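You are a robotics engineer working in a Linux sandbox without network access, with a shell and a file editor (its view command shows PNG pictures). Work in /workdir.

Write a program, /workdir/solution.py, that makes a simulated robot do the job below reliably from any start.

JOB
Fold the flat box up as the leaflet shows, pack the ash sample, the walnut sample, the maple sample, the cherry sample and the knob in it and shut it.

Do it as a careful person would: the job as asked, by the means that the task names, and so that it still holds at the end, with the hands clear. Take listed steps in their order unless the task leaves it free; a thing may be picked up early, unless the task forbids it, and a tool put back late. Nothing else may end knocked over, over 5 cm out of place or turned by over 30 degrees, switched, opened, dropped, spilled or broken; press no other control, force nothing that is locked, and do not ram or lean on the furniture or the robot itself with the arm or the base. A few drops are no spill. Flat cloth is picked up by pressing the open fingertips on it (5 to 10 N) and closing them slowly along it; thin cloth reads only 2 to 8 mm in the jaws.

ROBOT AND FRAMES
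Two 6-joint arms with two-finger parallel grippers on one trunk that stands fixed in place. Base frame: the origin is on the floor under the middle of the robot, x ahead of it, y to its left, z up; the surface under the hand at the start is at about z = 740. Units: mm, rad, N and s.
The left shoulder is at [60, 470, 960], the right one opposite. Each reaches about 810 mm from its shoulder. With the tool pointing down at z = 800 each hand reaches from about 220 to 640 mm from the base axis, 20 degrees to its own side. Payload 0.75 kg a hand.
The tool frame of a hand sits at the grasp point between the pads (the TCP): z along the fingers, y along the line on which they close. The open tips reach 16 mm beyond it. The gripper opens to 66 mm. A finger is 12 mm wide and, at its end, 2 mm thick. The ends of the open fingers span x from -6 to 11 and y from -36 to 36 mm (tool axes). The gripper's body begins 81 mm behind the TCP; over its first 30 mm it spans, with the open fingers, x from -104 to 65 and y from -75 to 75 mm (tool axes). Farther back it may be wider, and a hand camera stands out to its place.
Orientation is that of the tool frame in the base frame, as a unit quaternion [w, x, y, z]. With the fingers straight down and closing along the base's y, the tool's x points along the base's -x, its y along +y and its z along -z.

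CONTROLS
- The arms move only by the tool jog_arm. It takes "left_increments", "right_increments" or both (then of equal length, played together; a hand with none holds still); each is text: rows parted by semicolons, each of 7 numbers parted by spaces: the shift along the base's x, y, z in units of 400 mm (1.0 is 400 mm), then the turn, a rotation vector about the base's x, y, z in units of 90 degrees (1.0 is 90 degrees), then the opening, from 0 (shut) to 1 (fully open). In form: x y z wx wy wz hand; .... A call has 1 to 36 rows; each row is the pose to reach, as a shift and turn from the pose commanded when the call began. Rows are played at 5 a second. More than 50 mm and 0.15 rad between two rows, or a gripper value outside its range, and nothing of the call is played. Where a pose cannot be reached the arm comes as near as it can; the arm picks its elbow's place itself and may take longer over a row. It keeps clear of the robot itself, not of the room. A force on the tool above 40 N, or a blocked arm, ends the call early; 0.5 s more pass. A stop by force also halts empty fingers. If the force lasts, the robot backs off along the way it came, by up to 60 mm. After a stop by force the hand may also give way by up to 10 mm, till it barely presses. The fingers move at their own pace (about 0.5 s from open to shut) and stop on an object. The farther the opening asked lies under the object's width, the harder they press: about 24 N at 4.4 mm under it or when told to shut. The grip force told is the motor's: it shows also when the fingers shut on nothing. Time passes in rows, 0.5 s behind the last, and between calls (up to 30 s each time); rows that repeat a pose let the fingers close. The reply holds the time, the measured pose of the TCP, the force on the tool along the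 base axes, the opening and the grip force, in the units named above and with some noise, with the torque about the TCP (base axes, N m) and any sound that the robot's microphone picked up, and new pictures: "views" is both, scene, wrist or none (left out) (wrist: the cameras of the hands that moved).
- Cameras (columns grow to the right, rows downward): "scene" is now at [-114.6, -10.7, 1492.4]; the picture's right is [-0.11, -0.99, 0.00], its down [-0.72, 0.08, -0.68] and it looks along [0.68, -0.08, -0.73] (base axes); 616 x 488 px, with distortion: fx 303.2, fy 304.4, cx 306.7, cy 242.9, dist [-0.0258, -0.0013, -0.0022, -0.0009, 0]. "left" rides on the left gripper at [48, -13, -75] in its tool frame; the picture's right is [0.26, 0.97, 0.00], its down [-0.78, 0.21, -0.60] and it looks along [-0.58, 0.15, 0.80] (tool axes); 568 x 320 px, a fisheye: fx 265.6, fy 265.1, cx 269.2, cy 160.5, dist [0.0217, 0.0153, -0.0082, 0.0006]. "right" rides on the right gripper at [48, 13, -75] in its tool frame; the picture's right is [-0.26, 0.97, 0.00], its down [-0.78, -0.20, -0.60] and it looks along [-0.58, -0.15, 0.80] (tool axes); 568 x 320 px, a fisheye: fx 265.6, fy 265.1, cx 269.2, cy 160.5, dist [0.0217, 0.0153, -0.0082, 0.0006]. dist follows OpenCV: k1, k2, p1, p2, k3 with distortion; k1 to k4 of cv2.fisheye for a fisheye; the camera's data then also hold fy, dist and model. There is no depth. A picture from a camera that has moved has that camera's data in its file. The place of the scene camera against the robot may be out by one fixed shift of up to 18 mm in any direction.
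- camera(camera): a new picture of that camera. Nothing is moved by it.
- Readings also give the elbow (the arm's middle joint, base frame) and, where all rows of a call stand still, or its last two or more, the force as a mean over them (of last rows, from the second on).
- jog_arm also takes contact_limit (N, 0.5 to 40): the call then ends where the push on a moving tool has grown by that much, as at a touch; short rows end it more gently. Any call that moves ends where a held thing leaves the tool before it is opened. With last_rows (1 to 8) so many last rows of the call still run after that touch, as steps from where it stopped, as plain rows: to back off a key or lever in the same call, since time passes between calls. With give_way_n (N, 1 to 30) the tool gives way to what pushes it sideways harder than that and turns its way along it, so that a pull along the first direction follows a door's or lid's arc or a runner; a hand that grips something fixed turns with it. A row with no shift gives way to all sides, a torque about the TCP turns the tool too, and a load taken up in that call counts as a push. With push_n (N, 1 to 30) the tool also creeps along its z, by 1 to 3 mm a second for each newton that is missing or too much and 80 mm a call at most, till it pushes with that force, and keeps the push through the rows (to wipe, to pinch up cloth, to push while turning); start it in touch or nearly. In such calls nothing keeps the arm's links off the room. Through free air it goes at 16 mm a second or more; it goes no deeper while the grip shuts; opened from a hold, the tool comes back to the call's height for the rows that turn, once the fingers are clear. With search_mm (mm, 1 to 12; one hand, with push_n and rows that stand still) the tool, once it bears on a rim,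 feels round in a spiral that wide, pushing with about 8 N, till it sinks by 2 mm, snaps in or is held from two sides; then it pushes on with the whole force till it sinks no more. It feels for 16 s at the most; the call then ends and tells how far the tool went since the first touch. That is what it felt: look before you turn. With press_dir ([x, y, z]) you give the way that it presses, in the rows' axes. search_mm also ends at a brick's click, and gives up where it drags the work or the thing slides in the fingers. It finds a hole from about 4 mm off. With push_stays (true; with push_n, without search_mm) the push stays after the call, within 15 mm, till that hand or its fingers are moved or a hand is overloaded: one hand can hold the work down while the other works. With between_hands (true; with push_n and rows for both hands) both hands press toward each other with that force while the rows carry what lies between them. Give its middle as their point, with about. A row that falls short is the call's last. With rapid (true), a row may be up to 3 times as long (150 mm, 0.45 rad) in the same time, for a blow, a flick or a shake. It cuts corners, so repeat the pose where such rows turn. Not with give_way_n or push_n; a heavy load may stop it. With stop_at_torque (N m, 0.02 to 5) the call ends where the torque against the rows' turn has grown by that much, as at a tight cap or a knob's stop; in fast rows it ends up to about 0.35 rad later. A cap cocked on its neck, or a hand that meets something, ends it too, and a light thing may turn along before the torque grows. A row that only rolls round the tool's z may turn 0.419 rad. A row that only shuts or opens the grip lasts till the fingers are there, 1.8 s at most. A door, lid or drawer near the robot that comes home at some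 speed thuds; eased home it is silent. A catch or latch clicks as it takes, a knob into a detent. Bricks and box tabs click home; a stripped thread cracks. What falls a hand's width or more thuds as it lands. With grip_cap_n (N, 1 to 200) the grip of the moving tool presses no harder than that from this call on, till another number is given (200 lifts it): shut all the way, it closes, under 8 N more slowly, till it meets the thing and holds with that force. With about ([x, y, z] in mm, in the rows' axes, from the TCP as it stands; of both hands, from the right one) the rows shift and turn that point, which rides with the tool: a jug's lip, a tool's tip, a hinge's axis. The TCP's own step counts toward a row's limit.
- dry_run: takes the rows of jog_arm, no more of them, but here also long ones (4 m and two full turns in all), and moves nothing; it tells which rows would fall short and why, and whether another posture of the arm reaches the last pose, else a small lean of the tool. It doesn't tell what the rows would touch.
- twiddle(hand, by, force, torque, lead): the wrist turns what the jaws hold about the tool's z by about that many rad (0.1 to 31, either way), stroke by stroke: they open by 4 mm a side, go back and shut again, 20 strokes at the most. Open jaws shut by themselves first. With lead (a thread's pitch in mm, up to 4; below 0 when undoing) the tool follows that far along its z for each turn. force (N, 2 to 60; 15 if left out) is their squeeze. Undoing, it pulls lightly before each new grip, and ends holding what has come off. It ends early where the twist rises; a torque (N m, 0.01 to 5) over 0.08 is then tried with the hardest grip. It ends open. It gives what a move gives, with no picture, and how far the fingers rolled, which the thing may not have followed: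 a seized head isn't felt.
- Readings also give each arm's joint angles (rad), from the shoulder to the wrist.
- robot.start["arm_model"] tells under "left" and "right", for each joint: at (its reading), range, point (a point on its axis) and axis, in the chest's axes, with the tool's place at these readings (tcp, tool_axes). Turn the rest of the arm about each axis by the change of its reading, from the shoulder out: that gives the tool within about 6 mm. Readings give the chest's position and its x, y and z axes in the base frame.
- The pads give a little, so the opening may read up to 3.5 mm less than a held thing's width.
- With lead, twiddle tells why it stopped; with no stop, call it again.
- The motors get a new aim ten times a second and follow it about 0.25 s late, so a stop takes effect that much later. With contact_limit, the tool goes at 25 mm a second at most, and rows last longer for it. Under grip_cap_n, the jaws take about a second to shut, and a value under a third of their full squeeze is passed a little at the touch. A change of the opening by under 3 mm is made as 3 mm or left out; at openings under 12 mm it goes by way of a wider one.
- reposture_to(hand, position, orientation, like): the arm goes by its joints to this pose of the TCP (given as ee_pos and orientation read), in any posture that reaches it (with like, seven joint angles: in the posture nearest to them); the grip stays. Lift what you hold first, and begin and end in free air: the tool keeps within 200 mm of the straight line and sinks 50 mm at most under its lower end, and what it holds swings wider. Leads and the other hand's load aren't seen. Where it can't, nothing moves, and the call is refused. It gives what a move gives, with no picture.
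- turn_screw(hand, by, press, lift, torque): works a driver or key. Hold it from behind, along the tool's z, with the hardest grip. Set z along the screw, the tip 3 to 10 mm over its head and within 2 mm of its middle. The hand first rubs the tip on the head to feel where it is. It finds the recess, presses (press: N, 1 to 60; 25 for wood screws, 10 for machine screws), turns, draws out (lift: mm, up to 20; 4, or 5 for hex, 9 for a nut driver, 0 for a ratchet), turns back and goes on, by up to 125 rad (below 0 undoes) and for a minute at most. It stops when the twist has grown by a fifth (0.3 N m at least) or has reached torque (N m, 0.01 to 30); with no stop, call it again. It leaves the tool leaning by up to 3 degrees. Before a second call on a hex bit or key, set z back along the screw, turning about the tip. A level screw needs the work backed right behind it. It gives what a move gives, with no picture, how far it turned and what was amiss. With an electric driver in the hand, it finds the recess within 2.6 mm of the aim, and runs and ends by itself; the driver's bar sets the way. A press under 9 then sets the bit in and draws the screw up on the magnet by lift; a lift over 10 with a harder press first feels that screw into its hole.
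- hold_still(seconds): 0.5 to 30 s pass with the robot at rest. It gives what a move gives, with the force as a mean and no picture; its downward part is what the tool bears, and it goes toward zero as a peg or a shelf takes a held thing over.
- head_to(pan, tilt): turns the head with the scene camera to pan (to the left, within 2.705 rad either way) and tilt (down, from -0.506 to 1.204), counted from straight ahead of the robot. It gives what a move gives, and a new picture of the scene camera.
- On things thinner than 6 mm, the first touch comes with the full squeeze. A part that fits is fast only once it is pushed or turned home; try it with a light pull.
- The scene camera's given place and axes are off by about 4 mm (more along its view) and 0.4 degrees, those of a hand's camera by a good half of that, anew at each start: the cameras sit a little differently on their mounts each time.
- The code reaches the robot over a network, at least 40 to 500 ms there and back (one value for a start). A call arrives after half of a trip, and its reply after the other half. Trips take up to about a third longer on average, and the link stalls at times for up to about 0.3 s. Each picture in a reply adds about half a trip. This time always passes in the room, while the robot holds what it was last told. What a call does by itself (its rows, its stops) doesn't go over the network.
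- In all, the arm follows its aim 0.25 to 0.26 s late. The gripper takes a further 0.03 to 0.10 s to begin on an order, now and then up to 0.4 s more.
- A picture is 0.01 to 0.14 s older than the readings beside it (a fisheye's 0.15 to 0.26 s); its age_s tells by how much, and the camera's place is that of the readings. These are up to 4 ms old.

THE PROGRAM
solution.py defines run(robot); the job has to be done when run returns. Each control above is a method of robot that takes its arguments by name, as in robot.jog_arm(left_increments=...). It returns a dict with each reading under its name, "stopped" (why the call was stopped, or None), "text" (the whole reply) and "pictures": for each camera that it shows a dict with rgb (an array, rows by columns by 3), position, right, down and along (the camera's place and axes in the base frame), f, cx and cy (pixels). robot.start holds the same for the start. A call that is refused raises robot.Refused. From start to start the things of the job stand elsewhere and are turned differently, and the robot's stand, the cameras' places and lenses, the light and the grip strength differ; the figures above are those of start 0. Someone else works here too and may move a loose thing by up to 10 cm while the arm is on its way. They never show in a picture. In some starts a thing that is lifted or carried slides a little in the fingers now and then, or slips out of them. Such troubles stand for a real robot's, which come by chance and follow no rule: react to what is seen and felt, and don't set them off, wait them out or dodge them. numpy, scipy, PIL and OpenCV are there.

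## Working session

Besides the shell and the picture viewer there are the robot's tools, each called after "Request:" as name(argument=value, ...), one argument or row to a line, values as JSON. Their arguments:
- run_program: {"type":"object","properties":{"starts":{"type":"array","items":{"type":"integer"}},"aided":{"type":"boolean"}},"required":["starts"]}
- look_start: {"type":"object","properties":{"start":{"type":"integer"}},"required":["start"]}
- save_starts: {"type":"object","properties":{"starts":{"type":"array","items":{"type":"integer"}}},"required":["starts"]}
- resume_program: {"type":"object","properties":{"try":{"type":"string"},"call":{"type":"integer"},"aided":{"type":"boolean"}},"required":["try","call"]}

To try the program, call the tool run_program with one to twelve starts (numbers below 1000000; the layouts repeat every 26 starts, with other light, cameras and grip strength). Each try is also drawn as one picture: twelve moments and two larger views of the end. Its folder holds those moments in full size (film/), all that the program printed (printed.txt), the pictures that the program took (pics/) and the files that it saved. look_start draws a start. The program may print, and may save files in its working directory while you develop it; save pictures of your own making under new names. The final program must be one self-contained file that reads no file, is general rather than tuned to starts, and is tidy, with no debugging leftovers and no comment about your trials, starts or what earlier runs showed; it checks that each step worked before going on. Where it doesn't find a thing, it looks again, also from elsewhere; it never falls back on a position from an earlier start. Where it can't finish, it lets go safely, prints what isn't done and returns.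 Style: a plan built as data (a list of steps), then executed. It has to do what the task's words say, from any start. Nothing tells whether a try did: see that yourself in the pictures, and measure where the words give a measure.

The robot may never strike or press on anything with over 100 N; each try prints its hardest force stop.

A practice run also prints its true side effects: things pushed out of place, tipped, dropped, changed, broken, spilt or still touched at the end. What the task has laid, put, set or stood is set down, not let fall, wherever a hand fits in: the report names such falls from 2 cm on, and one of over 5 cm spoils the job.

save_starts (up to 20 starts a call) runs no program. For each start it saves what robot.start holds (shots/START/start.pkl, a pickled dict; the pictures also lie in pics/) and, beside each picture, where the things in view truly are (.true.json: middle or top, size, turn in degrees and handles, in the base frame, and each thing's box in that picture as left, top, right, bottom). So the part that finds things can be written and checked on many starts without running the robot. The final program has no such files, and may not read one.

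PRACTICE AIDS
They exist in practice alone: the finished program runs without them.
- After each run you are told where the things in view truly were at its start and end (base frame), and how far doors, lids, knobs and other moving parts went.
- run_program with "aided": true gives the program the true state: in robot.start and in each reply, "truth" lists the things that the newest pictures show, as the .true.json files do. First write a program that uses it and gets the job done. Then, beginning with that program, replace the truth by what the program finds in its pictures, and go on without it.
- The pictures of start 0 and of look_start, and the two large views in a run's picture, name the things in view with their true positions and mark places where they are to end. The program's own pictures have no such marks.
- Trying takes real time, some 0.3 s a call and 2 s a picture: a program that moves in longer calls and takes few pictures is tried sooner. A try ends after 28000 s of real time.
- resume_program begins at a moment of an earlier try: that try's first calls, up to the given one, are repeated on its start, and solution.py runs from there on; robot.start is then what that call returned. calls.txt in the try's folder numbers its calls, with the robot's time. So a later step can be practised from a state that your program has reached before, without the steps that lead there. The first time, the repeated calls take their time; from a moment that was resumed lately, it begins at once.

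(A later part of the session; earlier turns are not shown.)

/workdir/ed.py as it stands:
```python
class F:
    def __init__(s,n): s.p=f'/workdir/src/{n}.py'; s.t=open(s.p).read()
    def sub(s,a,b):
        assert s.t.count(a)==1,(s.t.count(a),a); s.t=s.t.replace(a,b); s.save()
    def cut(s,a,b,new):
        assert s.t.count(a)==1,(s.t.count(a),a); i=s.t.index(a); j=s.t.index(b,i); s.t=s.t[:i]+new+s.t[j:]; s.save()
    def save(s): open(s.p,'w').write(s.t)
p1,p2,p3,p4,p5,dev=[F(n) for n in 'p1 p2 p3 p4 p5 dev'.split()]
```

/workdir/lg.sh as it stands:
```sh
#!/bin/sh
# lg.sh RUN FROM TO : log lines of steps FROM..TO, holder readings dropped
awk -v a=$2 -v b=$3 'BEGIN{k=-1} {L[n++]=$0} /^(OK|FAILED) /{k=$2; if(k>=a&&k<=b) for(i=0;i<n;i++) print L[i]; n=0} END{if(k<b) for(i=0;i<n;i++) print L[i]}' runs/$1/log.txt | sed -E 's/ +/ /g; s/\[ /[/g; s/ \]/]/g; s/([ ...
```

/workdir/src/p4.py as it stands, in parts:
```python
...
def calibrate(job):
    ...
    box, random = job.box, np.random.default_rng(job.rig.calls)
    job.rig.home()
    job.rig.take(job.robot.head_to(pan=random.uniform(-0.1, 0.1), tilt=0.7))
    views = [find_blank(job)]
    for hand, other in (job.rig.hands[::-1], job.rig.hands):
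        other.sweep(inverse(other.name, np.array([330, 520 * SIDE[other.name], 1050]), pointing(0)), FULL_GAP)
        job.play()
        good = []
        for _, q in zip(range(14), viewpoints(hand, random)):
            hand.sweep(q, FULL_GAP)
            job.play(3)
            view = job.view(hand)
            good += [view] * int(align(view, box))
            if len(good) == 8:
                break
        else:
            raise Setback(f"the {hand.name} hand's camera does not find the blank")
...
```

View /tmp/m.png

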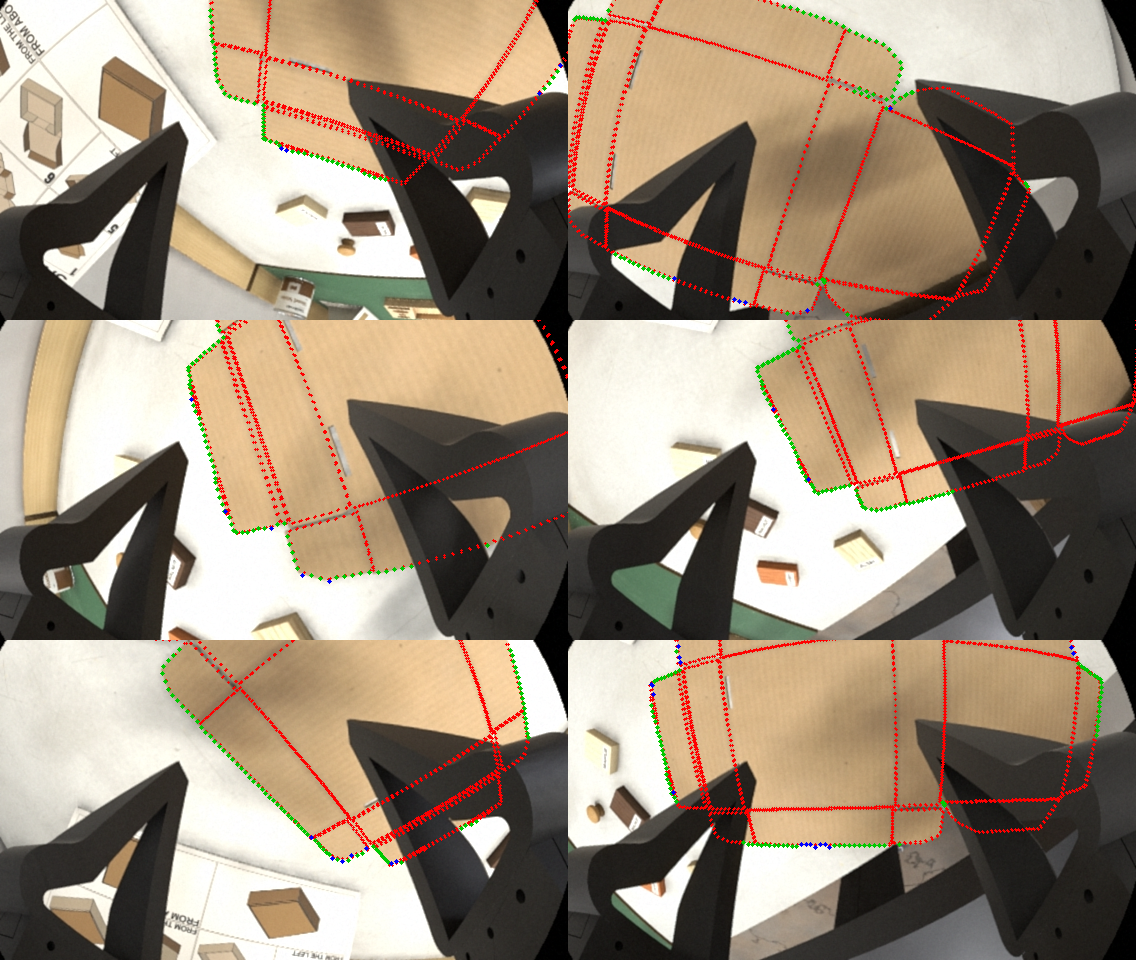

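```bash
cd /workdir && python3 - <<'E'
from ed import *
p4.sub("zip(range(14), viewpoints","zip(range(22), viewpoints")
E
cat src/p5.py
```

```text
# ---------------------------------------------------------------- folding

SPRING_BACK, ELASTIC = 0.61, 14.5     # a crease keeps this share of its bend beyond this angle
UPRIGHT = leaning(Y, X, 0, -3)        # the left hand at the front wall


def rest_after(bend):
    return max(0, SPRING_BACK * (bend - ELASTIC))


class Crease:
    """The inner face of one finger bends a panel about a crease that lies on the table, while
    the other hand holds the box against the push. tool gives the orientation for each angle."""

    def __init__(self, job, hand, place, outward, length, tool):
        self.job, self.hand = job, hand
        self.hinge, self.outward, self.length = np.array([*place, 1.5]), outward, length
        self.tool, self.finger = tool, np.sign(tool(0)[:, 1] @ outward)
        self.rest, self.torque, self.squeeze = 0, 140, 7

    def at(self, angle, radius):
        """A point of the panel's outer face."""
        return self.hinge + radius * raised(self.outward, angle) - 1.5 * raised(self.outward, angle + 90)

    def tip(self):
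        """How far outside the crease and how far over it the fingertip is."""
        tip = self.hand.now(self.finger) - on_corner(self.hinge, self.hand.aim()[1])
        return np.array([tip @ self.outward, tip[2]])

    def push(self, point, force, angle=0, **how):
        axes = self.tool(angle)
        self.job.push(self.hand, on_corner(point, axes), force, axes=axes, finger=self.finger, **how)

    def slipped(self):
        """Whether the finger has run on ahead, with no card to stop it."""
        return (self.hand.aim()[0] - self.hand.now()) @ self.outward > 14

    def force(self, angle):
        """What bends the crease, and presses the edge against the finger so that it holds."""
        bending = self.torque / self.length * np.clip((angle - self.rest) / ELASTIC, 0, 1)
        inward = bending * cos(angle) / max(sin(angle), 0.02) + np.interp(angle, [30, 70], [7, 0])
        return (bending * raised(self.outward, angle + 90)
                - np.clip(inward, 0, self.squeeze) * raised(self.outward, angle))

    def engage(self, rest, creases=1):
        """Brings the finger down outside the panel, which rests at an angle."""
        self.rest = rest if rest >= 20 else 0
        start = self.overlapping(rest) + self.outward * 14 if self.rest else self.at(0, self.length + 6)
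        axes = self.tool(self.rest)
        self.job.hover(self.hand, on_corner(start, axes), axes, FULL_GAP, self.finger, 45)
        self.job.descend(self.hand, on_corner(start, axes), axes, self.finger)
        if not self.rest:
            self.lift(creases)

    def lift(self, creases):
        """Raises the panel's edge off the table by friction, till so many creases in a row keep
        enough of the bend for the finger to get under it."""
        for self.squeeze in (7.5, 9, 8, 10):
            first, most = self.rest, 0
            under = Z * self.length * sin(first)
            self.push(self.at(0, self.length + 6), -4 * Z, step=2)
            self.push(self.at(0, self.length), -self.outward * (self.squeeze + 3) - 3 * Z, step=2)
            self.job.play(2)
            out, up = self.tip()
            if out > self.length + 10:
                raise Setback("the finger does not get to the edge of the card")
            if out < self.length - 10:      # it was off the table already
                self.rest = 15
                return
            if not first:
                self.hinge += self.outward * np.clip(out + 0.7 - self.length, -2, 2) + Z * (up + 1.5) / 2
            for stage in np.reshape([1, 2, 3, 4.5, 6, 8, 10, 12, 14, *range(17, 69, 3)], (-1, 3)):
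                for angle in first + stage:
                    self.push(self.at(angle, self.length - 0.7) - under, self.force(angle), step=3)
                self.job.play()
                if self.slipped():
                    break
                most = heading(self.tip() + [0, 1.5 + under[2]])
                self.rest = max(self.rest, rest_after(most - (creases - 1) * 20))
                if self.rest > 11:
                    break
            self.push(self.at(most, self.length + 15) + Z * 5, NO_FORCE, step=4)
            for angle in np.linspace(most, 0, 5)[1:]:
                self.push(self.at(angle, self.length + 15) + Z * 3, NO_FORCE, step=6)
            self.job.play()
            if self.rest > 11:
                return
        if self.rest < 6:
            raise Setback("the edge of the card slips off the finger")

    def overlapping(self, angle):
        """Where the fingertip is when the panel, at this angle, bears on the finger's face."""
        least = np.interp(angle, [45, 65], [0, self.length / 4])
        overlap = np.clip(self.length * sin(self.rest) - 1, least, 14)
        if angle <= 90:
            return self.at(angle, self.length) - Z * overlap
        return self.at(angle, self.length - overlap)

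    def angle(self):
        tip = self.tip()
        if tip[0] > 1.5:
            return np.degrees(np.arccos(min(1, (tip[0] - 1.5) / self.length)))
        return (heading(tip) + np.degrees(np.arcsin(1.5 / norm(tip)))) % 360

    def follow(self, angle, force, step):
        self.push(self.overlapping(angle), force, angle, step=step,
                  gap=np.interp(angle, [60, 100], [FULL_GAP, 30]))

    def bend(self, most):
        """In stages, learning the crease's torque from how far the finger falls behind."""
        stages = [a for a in (25, 35, 45, 55, 65, 78, 90, 105, 120, 135, 150) if self.rest + 1 < a < most - 5]
        start = self.rest
        for end in [self.rest + 1, *stages, most]:
            for angle in np.linspace(start, end, int((end - start) / 5) + 2)[1:]:
                self.follow(angle, self.force(angle), 4)
            self.job.play()
            start = end
            if end > 45:
                self.torque += np.clip(np.radians(end - self.angle()) * self.length ** 2 / 4, -50, 50)

    def bear_down(self, most):
        for _ in range(6):
            short = most - self.angle()
            if short < 1.5:
                break
            force = self.hand.force + raised(self.outward, most + 90) * np.clip(short, 2, 5)
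            self.push(self.overlapping(most), force, most, rows=3)
            self.job.play(2)
        return self.angle()

    def let_back(self, most):
        end = rest_after(most) - 22
        for angle in np.linspace(most, end, 10)[1:]:
            self.follow(angle, self.hand.force * 0.6 * (angle > end), 6)
        self.hand.by(Z * 60, step=15)
        self.job.play()


def fold_panel(job, panel, place, most, least, roll, lean=(0, 0), toe=(-3, -3)):
    """The right hand raises a side, a wing or the flap, and bends it far enough to stand."""
    box, (_, hinge, outward, outline) = job.box, PANELS[panel]
    length = ((np.array(outline) - hinge) @ outward).max()
    outward, along = np.array([*outward, 0.0]), np.abs([*outward[::-1], 0.0])

    def tool(angle):
        return leaning(outward, -along, np.interp(angle, [50, 90], lean), np.interp(angle, [90, 130], toe), roll)

    crease = Crease(job, job.right, hinge + place * along[:2], outward, length, tool)
    job.look(bent=[panel])
    crease.engage(box.angles[panel])
    crease.bend(most)
    box.angles[panel] = rest_after(crease.bear_down(most))
    crease.let_back(most)
    ears = [name for name in PANELS if PANELS[name][0] == panel]
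    box.angles.update(dict.fromkeys(ears, -32.0))
    job.look(job.left, job.right, bent=[panel, *ears])
    job.expect(panel, least)


def fold_ear(job, hand, panel, roll, most=170):
    """The fingers close over the corner between an ear and its side till both lie together."""
    hand, box = getattr(job, hand), job.box
    side, hinge, along, _ = PANELS[panel]
    outward, along = np.array([*PANELS[side][2], 0.0]), np.array([*along, 0.0])

    def astride(angle, back=0):
        """One finger near the ear's end, the other as far along the side as the gap allows."""
        up, out = raised(outward, box.angles[side]), raised(outward, box.angles[side] - 90)
        span = min(50, np.sqrt(63 ** 2 - (48 * sin(angle)) ** 2) - 48 * cos(angle))
        on_ear = along * (48 * cos(angle) + 1.5 * sin(angle)) + out * (1.5 * cos(angle) - 48 * sin(angle))
        on_side = out * 1.5 - along * span
        chord = unit(on_ear - on_side)
        inward = along * (chord @ out) - out * (chord @ along)
        fingers = -up * cos(12) - along * sin(12)
        reach = max(5, (9.4 if roll > 0 else 14.8) - 20 * (fingers @ inward))
        corner = outward * 91.5 + [*hinge, 1.5] + up * 28
        return (corner + (on_ear + on_side) / 2 - inward * (reach + back),
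                frame(fingers, roll * np.cross(fingers, inward)), min(FULL_GAP, norm(on_ear - on_side)))

    job.hover(hand, *astride(-45, 10))
    hand.line(*astride(-45, 10), step=12)
    job.play(settle=True)
    for angle in (-35, *range(-20, 141, 10), most - 10, most, most):
        hand.line(*astride(angle), step=6)
        if angle in (40, 80, 140):
            job.play()
            if norm(hand.now() - hand.aim()[0]) > 13:
                raise Setback(f"the {panel} has caught on something")
    job.play()
    for angle in range(150, 79, -10):
        hand.line(*astride(angle, 2), step=8)
    if "front" in panel:                # the side is left upright for the inner wall to pass
        hand.by(-outward * 16, step=4)
        hand.line(rows=2)
        hand.by(outward * 14, step=5)
    hand.by(Z * 60, step=12)
    job.play()
    box.angles[panel] = rest_after(most)
    job.look(hand, bent=[panel])
    job.expect(panel, 65)


def on_inner_wall(front, rolled, radius, off):
    """A point off the inner wall's outer face, for the front wall's angle and how far the inner
    wall is rolled over against it."""
    return (np.array([0, 91.5, 1.5]) + 51 * raised(Y, front) + 7.5 * raised(Y, front + min(rolled * 0.78, 97))
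            + radius * raised(Y, front + rolled) - off * raised(Y, front + rolled + 90))


def behind_inner_wall(front, rolled, radius):
    """Where the tip of an upright finger is that pushes the inner wall, radius from its crease."""
    if front + rolled >= 90:
        return on_inner_wall(front, rolled, radius, 1.5)
    return on_inner_wall(front, rolled, 48.5, 1.5) - Z * (48.5 - radius)


def look_at_front(job, *hands):
    """The front wall's angle, and how far the inner wall is rolled over against it."""
    angles = job.box.angles
    job.look(*hands, bent=["front wall", "wall top"])
    return angles["front wall"], angles["wall top"] + angles["inner wall"]


def raise_front_wall(job):
    """Lifts the inner wall's edge and pushes on till the front wall has been upright."""
    front, rolled = look_at_front(job)
    if front > 35:
        return
    crease = Crease(job, job.left, (0, 144.5), Y, 54, lambda angle: UPRIGHT)
    crease.engage(min(front + rolled, 45), creases=2)
    crease.bend(55)
    for front in range(5, 91, 5):
        crease.push(behind_inner_wall(front, np.interp(front, [0, 50], [55, 38]), 35),
                    -Y * np.interp(front, [0, 45], [4, 2]), step=5,
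                    gap=np.interp(front, [45, 80], [FULL_GAP, 30]))
        if front % 30 == 0:
            job.play()
    for front in (80, 65, 50, 35):
        crease.push(behind_inner_wall(front, 20, 35), NO_FORCE, step=8)
    job.left.by(Z * 70, step=15)
    job.play()
    job.box.angles.update({"front wall": 47.0, "wall top": 14.0, "inner wall": 10.0})
    look_at_front(job, job.left)
    job.expect("front wall", 35)


def crease_wall_top(job):
    """Two creases lie close together at the top, and the outer one has to give first. Only a
    push close to them favours it."""
    hand, finger = job.left, np.sign(UPRIGHT[1, 1])
    front, rest = look_at_front(job)
    start = behind_inner_wall(front, rest, 10) + Y * 16
    job.hover(hand, start, UPRIGHT, FULL_GAP, finger)
    job.descend(hand, start - Z * 4, UPRIGHT, finger)
    for angle in np.linspace(front, 88, 10):
        job.push(hand, behind_inner_wall(angle, np.interp(angle, [front, 70], [rest, rest + 15]), 10),
                 -Y * np.interp(angle, [front, 70], [1, 3.5]), finger=finger, step=5)
    job.play()
    for rolled in np.linspace(rest + 20, 125, 10):
        inward, down = [np.interp(rolled, [45, 90], span) for span in ((7, 0), (10, 13))]
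        job.push(hand, behind_inner_wall(90, rolled, 10), -Y * inward - Z * down, gap=50,
                 finger=finger, rows=2)
    job.play(2)
    pressed = heading((hand.now(finger) - on_inner_wall(90, 80, 0, 0))[1:]) % 360 - 90
    job.box.angles.update({"front wall": 48.0, "wall top": 0.36 * pressed, "inner wall": 0.18 * pressed})
    for front, rolled in [(90, a) for a in (110, 90, 70, 55)] + [(a, 50) for a in (75, 60, 45, 35)]:
        job.push(hand, behind_inner_wall(front, rolled, 13), hand.force * 0.5 * (front > 60),
                 finger=finger, step=5)
    hand.by(Z * 70, step=15)
    job.play()
    job.expect("wall top", 42)


def roll_past_ears(job, finger, front, rest):
    """The finger has to bear down on the inner wall, since only friction pulls the front wall
    upright. Pulled too hard, that swings an ear in, on whose edge the inner wall then lands."""
    hand, first = job.left, max(110, rest + 25)

    def roll(stages):
        for rolled, radius, spare in stages:
            tip = on_inner_wall(90, rolled, radius, 1.5)
            hand.line(tip, gap=92 - tip[1] + max(spare, 0), force=-6 * Z, finger=finger, step=4)

    stages = np.linspace((first, 28, 25), (158, 41, -20), 13)
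    for upright, tug in ((89, 1.5), (87, 0.5), (85, 0)):
        path = np.linspace((front, rest + 10, 1), (upright, first, 5), 10)
        for angle, rolled, down in path:
            hand.line(on_inner_wall(angle, rolled, 28, 2.5), force=-tug * Y - down * Z, finger=finger, step=5)
        job.play()
        if hand.now()[1] < hand.aim()[0][1] - 18:
            raise Setback("the finger has slid off the inner wall")
        roll(stages[1:6])
        job.play()
        if hand.now()[2] < max(39, hand.aim()[0][2] + 6):
            roll(stages[6:])
            job.play(2)
            return
        for angle, rolled, _ in path[::-1]:
            hand.line(on_inner_wall(angle, rolled, 28, 5), gap=FULL_GAP, force=NO_FORCE, finger=finger)
    raise Setback("an ear is in the way of the inner wall")


def roll_inner_wall(job):
    """The back of one finger rolls the inner wall over the ears; then both pinch it home."""
    hand, finger, angles = job.left, -np.sign(UPRIGHT[1, 1]), job.box.angles
    front, rest = look_at_front(job)
    if front > 80 and rest > 160:
        return
    start = on_inner_wall(front, rest, 28, 18)
    job.hover(hand, start, UPRIGHT, FULL_GAP, finger, 50)
    hand.line(start, UPRIGHT, finger=finger, step=15)
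    job.play(settle=True)
    roll_past_ears(job, finger, front, rest)
    sprung = {"front wall": 52.0, "wall top": 52.0, "inner wall": 40.0}
    angles.update(sprung)
    for gap, push in ((18, 3), (0, 8), (0, 12), (0, 15), (22, 6), (0, 15), (0, 15), (0, 15)):
        if hand.width > 12:             # the tabs scrape over the base, so the arm helps
            job.push(hand, np.array([0, 93 - max(gap, 14) / 2, 12]), Y * push, gap=gap, rows=3)
            job.play(2 if gap else 6)
    pinched = hand.width
    job.push(hand, hand.aim()[0], NO_FORCE, rows=3)
    hand.line(np.array([0, 72, 14.0]), gap=60, rows=4)
    job.play(2)
    hand.by(Z * 70, step=15)
    job.play()
    if 6 < pinched < 14:
        angles.update({"front wall": 90.0, "wall top": 72.0, "inner wall": 108.0})
        job.look(hand, bent=["front wall"])
    if angles["front wall"] < 80:
        angles.update(sprung)
        raise Setback("the inner wall does not lie against the front wall")


def lock_tabs(job):
    """Pushes the inner wall down between the fingers till both tabs click, and flattens its top."""
    hand, point, axes = job.left, np.array([0, 89, 16.0]), leaning(Y, X, 0, 3)
    if job.rig.clicks < 2:
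        job.hover(hand, point, axes, 35, height=58)
        job.descend(hand, point - Z * 4, axes)
        hand.line(gap=0, rows=2)
        job.play(5, grip_cap_n=12)
        for force in (8, 14, 20, 25, 30):
            if job.rig.clicks < 2 and hand.now()[2] > 7:
                hand.line(hand.now(), force=-Z * force, rows=2)
                job.play(2)
        hand.line(hand.now(), force=NO_FORCE, rows=2)
        hand.line(gap=35, rows=3)
        job.play(2, grip_cap_n=200)
        hand.by(Z * 70, step=15)
        job.play()
    point, axes = np.array([0, 85, 54.0]), leaning(X, Y, 0)
    job.hover(hand, point, axes, FULL_GAP, height=35)
    job.press(hand, point, axes, FULL_GAP, 23)
    job.ease(hand)
    hand.by(Z * 40, step=10)
    job.play()
    if job.rig.clicks < 2:
        raise Setback("the tabs have not both clicked")
    job.box.angles.update({"wall top": 88.0, "inner wall": 92.0})


# ---------------------------------------------------------------- the lid

# How the lid may rest: open, or held down by its flap.
LID_SHAPES = ([{"back wall": 32 + 0.4 * lid, "lid": lid, "flap": 57.0} for lid in np.arange(1.0, 54, 13)]
              + [{"back wall": 87.0, "lid": lid, "flap": 88.0} for lid in np.arange(78.0, 95, 2)])


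def on_lid(back, lid, distance, off=0):
    """A point of the lid at a distance from its crease, or off it toward the inside."""
    return (np.array([0, -91.5, 1.5]) + 51.3 * raised(-Y, back) + distance * raised(-Y, back + lid)
            + off * raised(-Y, back + lid + 90))


def behind_lid(axes, back, lid, distance):
    """Where the fingertips are when their corners bear on the lid's outside."""
    return on_lid(back, lid, distance, -1.5) - axes[:, 0] * 5 * np.clip(
        3 * axes[:, 0] @ raised(-Y, back + lid + 90), -1, 1)


def lift_lid(job):
    """Pulls the lid up by its flap, so that the back crease keeps it clear of the table."""
    hand = job.right

    def on_flap(back):
        flap = raised(-Y, back + np.interp(back, [0, 30], [85, 64]))
        return (on_lid(back, 0, 172.8) + 22 * (flap - X), frame(X - flap, np.cross(flap, X)))

    point, axes = on_flap(0)
    job.hover(hand, point - axes[:, 2] * 60, axes, 56, height=0)
    hand.line(point, axes)
    hand.line(gap=0, rows=3)
    job.play(2)
    for back in range(3, 64, 3):
        hand.line(*on_flap(back), force=2 * raised(-Y, back) + raised(-Y, back + 90), step=12)
    job.play()
    for back in range(63, 29, -4):
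        hand.line(*on_flap(back), force=NO_FORCE, step=15)
    hand.line(gap=50, rows=3)
    hand.by(-hand.aim()[1][:, 2] * 60, step=15)
    job.play()
    job.box.angles.update({"back wall": 16.0, "lid": 1.0, "flap": 60.0})
    job.withdraw(hand)
    job.look(hand, bent=["back wall"])
    job.expect("back wall", 11)


def push_lid_up(job):
    """The fingers go under the lid's end and push till the back wall is upright. They slide
    outward as they go, since pushing toward the box would buckle the lid's crease."""
    hand, axes = job.right, leaning(X, -Y, 57)
    rest = job.box.angles["back wall"] + 0.77 * job.box.angles["lid"]

    def under(back, overlap):
        return on_lid(back, 0, 173.7, -1.5) - overlap * raised(-Y, max(back, 45.5)) - axes[:, 0] * 5

    start = np.maximum(under(rest - 8, 28), [-np.inf, -np.inf, 36])
    job.hover(hand, start - Y * 100, axes, 50, height=50)
    hand.line(start - Y * 60, axes, step=25)
    job.play(settle=True)
    hand.line(start, step=10)
    path = [(under(back, np.interp(back, [rest, 99], [28, 14])), back)
            for back in np.arange(99, max(rest, 22) - 3, -3)[::-1]]
    for point, back in path:
        hand.line(point, force=raised(-Y, back), step=12)
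    job.play()
    return path


def raise_back_wall(job):
    hand = job.right
    for point, back in push_lid_up(job)[::-2]:
        hand.line(point, force=NO_FORCE, step=20)
    hand.by(-Y * 60, step=20)
    job.play()
    job.box.angles.update({"back wall": 32.0, "lid": 1.0})
    job.look(bent=["back wall"])
    job.expect("back wall", 22)


def push_sprung_lid_up(job):
    """Once the lid is creased, its wings pass the ears only if the back wall itself is pushed."""
    hand, axes = job.right, leaning(X, -Y, 50)
    start = np.array([0, -150, 38.0])
    job.hover(hand, start, axes, 50, height=20)
    hand.line(start, axes)
    job.play(settle=True)
    for lid, distance in ((0, -10), (0, 0), (30, 5), (55, 12), (57, 100)):
        hand.line(behind_lid(axes, 90, lid, distance), force=2 * Y, step=6)
    job.play(settle=True)


def swing_lid_over(job):
    """The right hand pushes the lid over the box till its wings are between the sides."""
    hand = job.right

    def lower(angles):
        for lid in angles:
            axes = leaning(X, -Y, np.interp(lid, [20, 60], [57, 50]))
            hand.line(behind_lid(axes, 90, lid, 100), axes, force=raised(-Y, 90 + lid), step=10)
        job.play(settle=True)

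    if job.box.angles["lid"] < 40:
        push_lid_up(job)
        for stage in np.reshape(range(10, 53, 3), (3, -1)):
            lower(stage)
    else:
        push_sprung_lid_up(job)
    job.box.angles.update({"back wall": 87.0, "lid": 65.0})
    job.ease(job.left)
    job.hold = None
    job.left.line(np.array([0, 135, 70.0]))
    job.left.by(Z * 100, step=20)
    job.play(settle=True)
    lower((56, 58, 60, 62))


def on_top(lid):
    """Where a finger bears on the lid, near its front edge."""
    return on_lid(88, lid, 137, -1.5)


def lower_lid(job, margin, **how):
    job.play(2, **how)
    if job.left.now(-1)[2] > job.left.aim(-1)[0][2] + margin:
        raise Setback("the flap does not go in")


def tuck_flap(job):
    """The left hand pinches the corner between lid and flap, and lowers the flap into the box,
    which the right hand backs."""
    left, right, lid = job.left, job.right, max(71, job.box.angles["lid"])

    def astride(lid, flap):
        way = 88 + lid + flap
        chord = (on_lid(88, lid, 173.2) + np.interp(flap, [55, 110], [34, 26]) * raised(-Y, way)
                 - 1.5 * raised(-Y, way + 90) - on_top(lid))
        return on_top(lid), leaning(Y, X, 0, heading(chord[1:])), min(norm(chord), FULL_GAP)

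    job.hover(left, *astride(lid, 42), -1, 45)
    left.line(*astride(lid, 42), force=-1.5 * Z, finger=-1, step=5)
    job.play(settle=True)
    for point in ((0, -45, 125), (0, -120, 70), (0, -110, 40)):
        right.line(np.array(point, float), force=NO_FORCE, step=15)
    job.play(settle=True)
    right.line(behind_lid(right.aim()[1], 88, 0, -12), force=Y, step=4)
    job.play()
    right.line(force=2.5 * Y, rows=8)
    for flap in range(50, 121, 5):
        left.line(*astride(lid, flap), finger=-1)
    job.play(3)
    nearer = (left.now(-1) - on_top(lid))[1] - 7    # to the corner, where the same gap bends less
    left.line(gap=left.gap - np.clip(nearer, 0, 10), finger=-1, rows=2)
    left.line(*astride(83, 120)[:2], finger=-1, step=3)
    right.line(force=NO_FORCE, rows=8)
    lower_lid(job, 9)
    left.line(on_top(83), leaning(Y, X, 0, 8), FULL_GAP, finger=-1)
    right.by(-Y * 30)
    job.play()


def look_at_lid(job):
    """By how many degrees the lid gapes, with the hands off it."""
    box = job.box
    job.withdraw()
    for _ in range(2):
        box.angles.update(LID_SHAPES[likeness([job.view()], box, LID_SHAPES).argmax()])
        job.find_box()
    return 180 - box.angles["back wall"] - box.angles["lid"]


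def shut_lid(job):
    """Goes on from however the lid stands. The flap's spring against the front wall keeps it shut."""
    left, gape = job.left, look_at_lid(job)
    if gape > 30:
        job.prepare(FOR_LID, FRONT_WALL)
        swing_lid_over(job)
        tuck_flap(job)
    elif gape > 11:                     # the flap stands on the front wall
        job.hover(job.right, np.array([0, -45, 55.0]), leaning(X, -Y, 50), 50)
        tuck_flap(job)
    else:
        job.hover(left, on_top(92 - gape), leaning(Y, X, 0, 8), FULL_GAP, -1, 25)
    for margin in (9, 4):
        left.line(on_top(91.3), force=-3 * Z, finger=-1, step=3)
        lower_lid(job, margin, settle=True)
    left.by(Z * 16, force=NO_FORCE, step=2)
    job.play()
    if look_at_lid(job) > 4:
        raise Setback("the lid does not stay shut")


# ---------------------------------------------------------------- the plan

# Where the box has to be for both arms to reach its parts, and how it gets there.
FOR_NEAR_SIDE = Station((435, -55, 0), drag)
FOR_FAR_SIDE = Station((378, -72, -4), tow_by_side)
FOR_FRONT = Station((412, 42, 0), tow_by_side)
FOR_LID = Station((418, 120, -1), tow_by_front)

# How one hand presses the box on the table while the other works.
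BASE_FAR = Hold("left", (45, 20, 3), 38, 1, 66, 20)
BASE_NEAR = Hold("left", (-35, 20, 3), 35, 1, 40, 20)
BASE_BACK = Hold("right", (0, -35, 3), 40, 1, 0, 20)
BASE_MIDDLE = Hold("left", (0, 10, 3), 18, 1, 66, 12)
LID_NEAR = Hold("left", (-30, -200, 3), 40, -1, 40, 20)
LID_FAR = Hold("left", (35, -200, 3), 40, -1, 20, 20)
LID_MIDDLE = Hold("left", (0, -190, 3), 40, -1, 40, 20)
FRONT_WALL = Hold("left", (0, 82, 54), 50, 1, 60, 8)

Step = namedtuple("Step", "title station hold action details attempts", defaults=[{}, 4])

PLAN = [
    Step("calibrate the arms", None, None, calibrate),
    Step("clear a place to fold", None, None, set_aside, attempts=10),
    Step("fold the near side", FOR_NEAR_SIDE, BASE_FAR, fold_panel,
         dict(panel="near side", place=5, most=160, least=72, roll=-1, lean=(0, 35))),
    Step("fold the near back ear", FOR_NEAR_SIDE, BASE_FAR, fold_ear,
         dict(hand="right", panel="near back ear", roll=-1)),
    Step("fold the far side", FOR_FAR_SIDE, BASE_NEAR, fold_panel,
         dict(panel="far side", place=5, most=158, least=72, roll=1, lean=(12, 35))),
    Step("fold the far back ear", FOR_FAR_SIDE, BASE_NEAR, fold_ear,
         dict(hand="right", panel="far back ear", roll=1)),
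    Step("fold the far front ear", FOR_FRONT, BASE_BACK, fold_ear,
         dict(hand="left", panel="far front ear", roll=1, most=160)),
    Step("fold the near front ear", FOR_FRONT, BASE_BACK, fold_ear,
         dict(hand="left", panel="near front ear", roll=-1, most=160)),
    Step("raise the front wall", FOR_FRONT, BASE_BACK, raise_front_wall),
    Step("crease the top of the front wall", FOR_FRONT, BASE_BACK, crease_wall_top),
    Step("roll the inner wall over the ears", FOR_FRONT, BASE_BACK, roll_inner_wall),
    Step("lock the tabs", FOR_FRONT, BASE_BACK, lock_tabs),
    Step("fold the far wing", FOR_LID, LID_NEAR, fold_panel,
         dict(panel="far wing", place=-215, most=171, least=80, roll=1, lean=(12, 30))),
    Step("fold the near wing", FOR_LID, LID_FAR, fold_panel,
         dict(panel="near wing", place=-215, most=171, least=80, roll=-1, lean=(0, 30))),
    Step("fold the flap", FOR_LID, LID_MIDDLE, fold_panel,
         dict(panel="flap", place=0, most=120, least=45, roll=-1, toe=(-3, -15))),
    Step("lift the lid", FOR_LID, BASE_MIDDLE, lift_lid),
    Step("raise the back wall", FOR_LID, BASE_MIDDLE, raise_back_wall),
    Step("pack the ash sample", FOR_LID, None, pack, dict(name="ash sample", place=0), attempts=8),
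    Step("pack the walnut sample", FOR_LID, None, pack, dict(name="walnut sample", place=1), attempts=8),
    Step("pack the maple sample", FOR_LID, None, pack, dict(name="maple sample", place=2), attempts=8),
    Step("pack the cherry sample", FOR_LID, None, pack, dict(name="cherry sample", place=3), attempts=8),
    Step("pack the knob", FOR_LID, None, pack, dict(name="knob", place=4), attempts=8),
    Step("shut the lid", None, None, shut_lid, attempts=6),
]


def carry_out(job, step):
    """Tries a step a few times; returns whether it worked."""
    for _ in range(step.attempts):
        try:
            job.prepare(step.station, step.hold)
            step.action(job, **step.details)
            return True
        except Exception as trouble:    # whatever it is, the hands have to let go
            print(f"{step.title}: {trouble}")
            try:
                job.recover()
            except (Setback, job.robot.Refused) as trouble:
                print(f"backing out: {trouble}")
    return False


def run(robot):
    job = Job(robot)
    for number, step in enumerate(PLAN):
        if not carry_out(job, step):
            print("Not done:", "; ".join(left.title for left in PLAN[number:]))
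            return
    print("The box is folded, packed and shut.")
```

```bash
cd /workdir && W=150 ./lg.sh 068_start1008 14 14
```

```text
 524 r[-73 -450.4 171.7] d[8.4 3.6 7.9] g66 
 525 l[-103.8 208.2 159.5] d[-8.1 -1.8 -0.8] g66 [417.4 122 -0.8]
 527 l[-0.9 -189.5 64.4] d[-0.9 0.5 -8.6] g40 
 530 l[0.4 -189.5 17.7] d[0.4 0.5 -1.5] g40 
 531 l[1.7 -191.3 13.4] d[1.7 -1.3 2.2] g40 
 532 l[-0.9 -190.1 6.1] d[-0.9 -0.1 -1] g39 
 look533 [422.2 126.4 -0.8] err[0.3 -0.4 -0.1] fit[186]/[4] flap 0/0
 534 r[-5.9 -330.9 43.7] d[-5.9 -0.1 -3] g66 
 537 r[-3.7 -329.6 14.8] d[-3.7 1.3 1.1] g66 
 538 r[-6 -332.2 5.5] d[-6 -1.4 -0.2] g66 
 STOP 539 stopped in row 6 (right hand): the force on the tool passed its limit at 40 N (the readings are from after the stop); the commanded pose is 
 539 l[-1 -189.3 6.5] d[-0.9 -0.1 -0.7] g40 r[-3.2 -327.9 5.7] d[-3.2 -3 4] g66 
 lift539 squeeze 7.5 rest 0 hinge [0 -316 1.5] 
fold the flap: stopped in row 6 (right hand): the force on the tool passed its limit at 40 N (the readings are from after the stop); the commanded pos
 540 r[6.4 -330.2 99.9] d[8.1 0.6 -5.7] g66 
 541 l[-2 -156.3 99] d[-0.9 1.6 3.5] g54 [413.8 122.4 -1.2]
 542 l[-104.7 201.8 168.6] d[-9.4 -6.9 8.4] g66 
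 543 r[-72.8 -453.4 164.7] d[8.9 1.9 0.9] g66 
 546 l[-94.6 211.6 161] d[0.6 2.9 0.8] g66 
 547 r[-79.2 -456.4 164.4] d[2.6 -1.1 0.6] g66 
 549 l[-4.3 -194.4 67.5] d[-4.3 -4.4 -5.5] g40 
 552 l[-1.6 -193.9 22.1] d[-1.6 -3.9 2.9] g40 
 553 l[-2.3 -192.8 13.5] d[-2.3 -2.8 2.4] g40 
 554 l[-0.8 -189.4 5.8] d[-0.8 0.6 -1.4] g39 
 look555 [418.7 126.4 -1.2] err[0.3 -0.2 -0.2] fit[161]/[2] flap 0/1
 556 r[-2.7 -329.2 44.4] d[-2.7 1.6 -2.3] g66 
 559 r[-0.6 -328.7 14.6] d[-0.6 2.2 0.9] g66 
 560 r[-0.2 -330.5 7.1] d[-0.2 0.4 1.4] g66 
 561 l[-0.8 -187.9 5.4] d[-0.8 0.7 -1.7] g39 r[-0 -325.7 6.3] d[-0 -0.9 4.6] g66 
 562 l[-0.9 -187.8 5.6] d[-0.9 0.8 -1.6] g40 r[-0.4 -325.6 6.4] d[-0.4 0 0.6] g66 
 563 l[-0.9 -187.8 5.6] d[-0.9 0.8 -1.6] g40 r[-0.5 -325.5 7.5] d[-0.5 0 -1.9] g66 flap=3 
 564 l[-0.8 -187.8 5.5] d[-0.8 0.8 -1.7] g40 r[-0.6 -325.2 11.2] d[-0.6 -0.4 -2.4] g66 flap=8 
 565 l[-0.9 -187.8 5.5] d[-0.9 0.9 -1.6] g40 r[-0.4 -324.5 15.3] d[-0.4 -1.6 -4.5] g66 flap=13 
 566 l[-0.9 -187.8 5.5] d[-0.9 0.9 -1.6] g40 r[-0.6 -323 21.2] d[-0.6 -2.7 -4.5] g66 flap=21 
 567 l[-0.8 -187.8 5.5] d[-0.8 0.8 -1.6] g40 r[-0.4 -320.1 27.9] d[-0.4 -3.5 -3.1] g66 flap=31 
 568 l[-0.9 -188 5.9] d[-0.9 0.6 -1.3] g40 r[0.8 -343.1 6.4] d[0.8 -1.8 -0.2] g66 flap=12 
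 lift568 squeeze 7.5 rest 12 hinge [0 -317.5 3.4] flap=12
 569 l[-0.8 -187.9 5.6] d[-0.8 0.8 -1.6] g39 r[-4.6 -324.1 6.1] d[-4.6 1.6 0.7] g66 
 570 l[-1 -187.8 5.6] d[-1 0.8 -1.6] g39 r[-4.2 -324 9.6] d[-4.2 -1 -4.3] g66 flap=15 
 571 l[-1 -187.8 5.6] d[-1 0.8 -1.6] g39 r[-4 -321.7 15.4] d[-4 -2.1 -4.9] g66 flap=24 
 572 l[-1 -187.8 5.7] d[-1 0.8 -1.5] g39 r[-4.3 -318.5 22] d[-4.3 -3.3 -4.1] g66 flap=33 
 573 l[-0.7 -187.7 5.6] d[-0.7 0.9 -1.6] g40 r[-4 -314 27.7] d[-4 -4.3 -3.3] g66 flap=44 
 574 l[-0.8 -187.8 5.6] d[-0.9 0.8 -1.5] g40 r[-4.8 -296 32.3] d[-4.8 9.8 0.4] g62 flap=73 
 575 l[-0.8 -187.8 5.7] d[-0.8 0.9 -1.5] g40 r[-4.8 -297.4 33.5] d[-4.8 5.4 -1.4] g50 flap=81 
 576 l[-0.9 -187.8 5.8] d[-0.9 0.9 -1.3] g40 r[-4.4 -298.9 33.8] d[-4.4 0.6 -2.1] g39 flap=87 
 577 l[-0.9 -187.8 5.8] d[-0.9 0.9 -1.3] g39 r[-3.3 -296.1 33.8] d[-3.3 -0.1 -2.3] g31 flap=101 
 578 l[-0.9 -187.9 5.9] d[-0.9 0.8 -1.2] g40 r[-3 -289.4 32.9] d[-3 -1 -1.5] g31 flap=118 
 bent578 119 torque 85 F[0 1.7 -1] flap=118
 579 l[-0.9 -187.8 5.9] d[-0.9 0.9 -1.3] g39 r[2.2 -319.2 83.4] d[2.2 -2.7 -1.2] g66 flap=59 
 look582 lr [418.6 126.7 -1] err[0.3 -0.4 -0] fit[152 23 33]/[0 0 2] flap 57/59
OK 14 fold the flap call 582 t 1002.4 cpu 3 flap=59
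```

```bash
cd /workdir && W=150 ./lg.sh 068_start1002 2 2 | head -90
```

```text
 154 r[2.3 -61.6 71.2] d[2.3 -1.6 -1.8] g66 
 157 r[-0.4 -60.4 14.1] d[-0.4 -0.4 -0.9] g66 
 158 r[-0.8 -61.6 6.3] d[-0.8 -1.6 -0.7] g66 
 159 r[-0.1 -60.7 4.8] d[-0.1 -0.7 1.8] g66 
 160 r[3.4 -59 5.4] d[3.5 1.7 2.4] g66 [474.6 -64.4 -28.3]
 161 r[3.3 -58.9 5.3] d[3.4 1.8 2.3] g66 
 162 r[3.2 -58.9 5.4] d[3.3 1.8 2.4] g66 
 163 r[3 -58.9 5.4] d[3.1 1.8 2.4] g66 
 164 r[1.3 -58.9 5.6] d[1.4 1.8 2.6] g66 [473 -64 -28]
 165 r[1.5 -57.6 70.7] d[0.2 1.3 -2.3] g66 
 166 r[-103.3 -272 166] d[3.8 -0.1 4.8] g66 
 168 r[-1 -170.6 69.3] d[-1 -0.6 -3.7] g9 
 171 r[-1.3 -169.3 15] d[-1.3 0.7 -0] g9 
 172 r[-1.7 -170 6.5] d[-1.7 0 -0.5] g9 
 173 r[-1.5 -169.7 5.1] d[-1.5 0.3 2.1] g9 
 174 l[-2.9 114.3 64.2] d[-2.9 -0.7 -8.8] g10 
 177 l[-1.5 114.8 14.3] d[-1.5 -0.2 -2.2] g10 
 178 l[-1.9 114.8 4.8] d[-1.9 -0.2 -3.8] g10 
 179 l[0.8 114.2 3.7] d[0.8 -0.8 -0.8] g10 
 180 l[-3.4 111 3.8] d[-4.1 -3.1 -0.8] g10 r[-0.7 -169.1 4.7] d[1.4 0.2 1.7] g10 [467.7 -62.3 -12.1]
 181 l[-5 112 3.6] d[-5.7 -2.2 -0.9] g10 r[-0.7 -169.1 4.7] d[1.4 0.2 1.7] g10 
 182 l[-5.4 112.4 3.7] d[-6.1 -1.8 -0.8] g10 r[-0.6 -169.1 4.7] d[1.5 0.2 1.7] g10 
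 183 l[-2.8 111.9 4.3] d[-3.6 -2.2 -0.2] g10 r[-0.1 -169 4.7] d[2 0.3 1.7] g10 
 184 l[-0.5 114 3.8] d[-1.2 -0.1 -0.7] g10 r[-0.1 -169 4.7] d[2 0.3 1.7] g10 
 185 l[2.6 113.4 74.5] d[3.1 -0.6 -0.1] g10 r[0.1 -171.5 72.6] d[0.2 -2.6 -0.4] g9 [469.4 -62.6 -12.3]
 186 l[-104.2 393.6 165.2] d[4 -0.6 8.4] g66 
 187 r[-105.3 -273.4 165.2] d[1.9 -1.6 4] g66 
 189 r[-2.3 -172.4 69] d[-2.3 -2.4 -4] g10 
 192 r[-0.7 -169 14.9] d[-0.7 1 -0.1] g10 
 193 r[-0.7 -168.9 6.5] d[-0.7 1.1 -0.5] g10 
 194 r[-0.8 -169 4.6] d[-0.8 1 1.6] g10 
 195 l[-0.3 113.8 65.5] d[-0.3 -1.2 -7.5] g10 
 198 l[-3.5 114.4 13.1] d[-3.5 -0.6 -2.4] g10 
 199 l[-2.9 114.4 4] d[-2.9 -0.6 -3.5] g10 
 200 l[-0.9 114.2 2.6] d[-0.9 -0.8 -0.9] g10 
 201 l[-1.1 114.2 2.8] d[-0.2 0 -0.6] g10 r[1.8 -167.5 4.9] d[2.8 1.3 1.9] g11 [464 -60.7 -8.8]
 202 l[-1.3 114.2 2.8] d[-0.4 0 -0.7] g10 r[1.9 -167.4 4.9] d[2.9 1.3 1.9] g11 
 203 l[-1.4 114.2 2.8] d[-0.5 0 -0.7] g10 r[1.9 -167.4 4.9] d[2.9 1.3 1.9] g11 
 204 l[-1.5 114.2 2.9] d[-0.6 0 -0.6] g10 r[1.9 -167.5 4.9] d[2.9 1.2 1.9] g11 
 205 l[-1.5 114.2 2.9] d[-0.6 0 -0.6] g10 r[1.9 -167.5 4.9] d[2.9 1.2 1.9] g11 
 206 l[-0.4 115.8 71.2] d[1.1 1.6 -2.3] g10 r[2.8 -169.3 71.1] d[1 -1.8 -1.9] g10 
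 207 l[-104.3 396 164.2] d[3.9 1.8 7.3] g66 
 208 r[-104.1 -273.1 163.4] d[3.1 -1.2 2.2] g66 
 look209 [461.6 -55.3 -8.8] err[-2.5 0.5 0.1] fit[255]/[3] 
 210 r[-1.4 -171.3 68.2] d[-1.4 -1.3 -4.8] g11 
 213 r[0 -168.3 16.3] d[0 1.7 1.3] g11 
 214 r[-0.3 -168.4 7.4] d[-0.3 1.6 0.4] g11 
 215 r[-1 -169.1 4.7] d[-1 0.9 1.7] g10 
 216 l[-2.7 115.7 64.1] d[-2.7 0.7 -8.9] g10 
 219 l[-0.7 114.7 13.5] d[-0.7 -0.3 -1.7] g10 
 220 l[-0.9 114.8 4.2] d[-0.9 -0.2 -3] g10 
 221 l[-1.2 115 2.3] d[-1.2 -0 -1] g10 
 222 l[-3.7 113.4 2.6] d[-2.5 -1.5 -0.6] g11 r[-4.4 -168 4.6] d[-4.2 0.9 1.6] g11 [454 -60.1 -6.9]
 223 l[-3.7 113.4 2.6] d[-2.5 -1.6 -0.6] g11 r[-4.3 -168 4.6] d[-4.1 0.9 1.6] g10 
 224 l[-6.2 113.8 2.8] d[-5 -1.2 -0.4] g11 r[-1.3 -167.8 4.8] d[-1.1 1.1 1.8] g11 
 225 l[-6.3 114.1 2.8] d[-5 -0.9 -0.4] g10 r[-0.6 -167.5 4.7] d[-0.4 1.5 1.7] g11 [454.7 -59 -5.9]
 226 l[-4.7 113.2 2.5] d[-3.5 -1.8 -0.7] g10 r[2 -167.2 4.7] d[2.2 1.7 1.7] g11 [456.4 -59 -5.9]
 227 l[-1.7 113.3 73] d[3 0.2 -0.2] g10 r[0.8 -167.7 69.6] d[-1.3 -0.4 -3.4] g11 
 228 l[-104.7 392.9 162.8] d[3.5 -1.3 6] g66 
 229 r[-106.5 -273.2 165.2] d[0.7 -1.4 4] g65 
 231 r[-3.2 -171.7 67.3] d[-3.2 -1.7 -5.7] g11 
 234 r[-1.1 -169 14.2] d[-1.1 1 -0.8] g11 
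 235 r[-1 -169.2 5.6] d[-1 0.8 -1.4] g11 
 236 r[-0.7 -169.6 4.9] d[-0.7 0.4 1.9] g11 
 237 l[-0.6 116.3 69] d[-0.6 1.3 -4] g10 
 240 l[-1.3 117 11.7] d[-1.3 2 -3.3] g10 
 241 l[-2.5 116.2 4.9] d[-2.5 1.2 -2.1] g10 
 242 l[0.4 114.7 2.4] d[0.4 -0.3 -0.6] g10 
 243 l[-2.8 110.2 2.5] d[-3.2 -4.6 -0.5] g11 r[-1.6 -169.4 4.8] d[-1.3 0.3 1.8] g11 [447.4 -60.4 -3.9]
 244 l[-5.7 111.1 2.7] d[-6.1 -3.6 -0.3] g10 r[-1.8 -169.3 4.7] d[-1.5 0.3 1.7] g11 
 245 l[-7.8 111.6 2.4] d[-8.2 -3.1 -0.6] g10 r[-1.7 -169.3 4.7] d[-1.5 0.4 1.7] g11 
 246 l[-6.7 111.1 2.4] d[-7.2 -3.6 -0.6] g10 r[-0.4 -169.8 4.7] d[-0.2 -0.1 1.7] g11 
 247 l[-3.5 111 2.6] d[-3.9 -3.7 -0.4] g10 r[0.9 -169.9 4.8] d[1.2 -0.2 1.8] g11 [449.7 -60.9 -4]
 248 l[-3.3 111.1 71.4] d[0.2 0.1 -1.6] g10 r[0.3 -170.4 73.4] d[-0.6 -0.5 0.4] g11 
 249 l[-104.8 395.8 160.7] d[3.5 1.6 3.9] g66 
 250 r[-104.7 -273.3 163.9] d[2.5 -1.4 2.7] g66 
fold the near side: the box does not stay where it is put
 252 l[-146.4 382.9 264] d[-0.1 -2.2 3.4] g66 
 253 r[-101.3 -280.9 266.1] d[-1.2 -1.1 2.2] g66 
 254 l[-145.9 381.4 159.4] d[1.8 -3.9 2.5] g66 
 255 r[-101 -278.1 161.7] d[-0 1 0.5] g66 
 258 l[-148.7 383.1 158.5] d[-1 -2.3 1.7] g66 
 259 r[-100.9 -277.6 161.9] d[0.1 1.5 0.7] g66 
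 look260 [447.7 -55.4 -4] err[-2.5 0.4 0.1] fit[260]/[2] 
 261 r[0.9 -170.1 73.7] d[0.9 -0.1 0.7] g10 
 264 r[-0.3 -170 14.6] d[-0.3 -0 -0.4] g10 
 265 r[-0.6 -170.7 5.9] d[-0.6 -0.7 -1.1] g10 
 266 r[-0.1 -170.1 4.7] d[-0.1 -0.1 1.7] g10 
 267 l[0.7 117.3 67.8] d[0.7 2.3 -5.2] g10 
 270 l[1.7 116.1 14.1] d[1.7 1.1 -0.9] g10 
```

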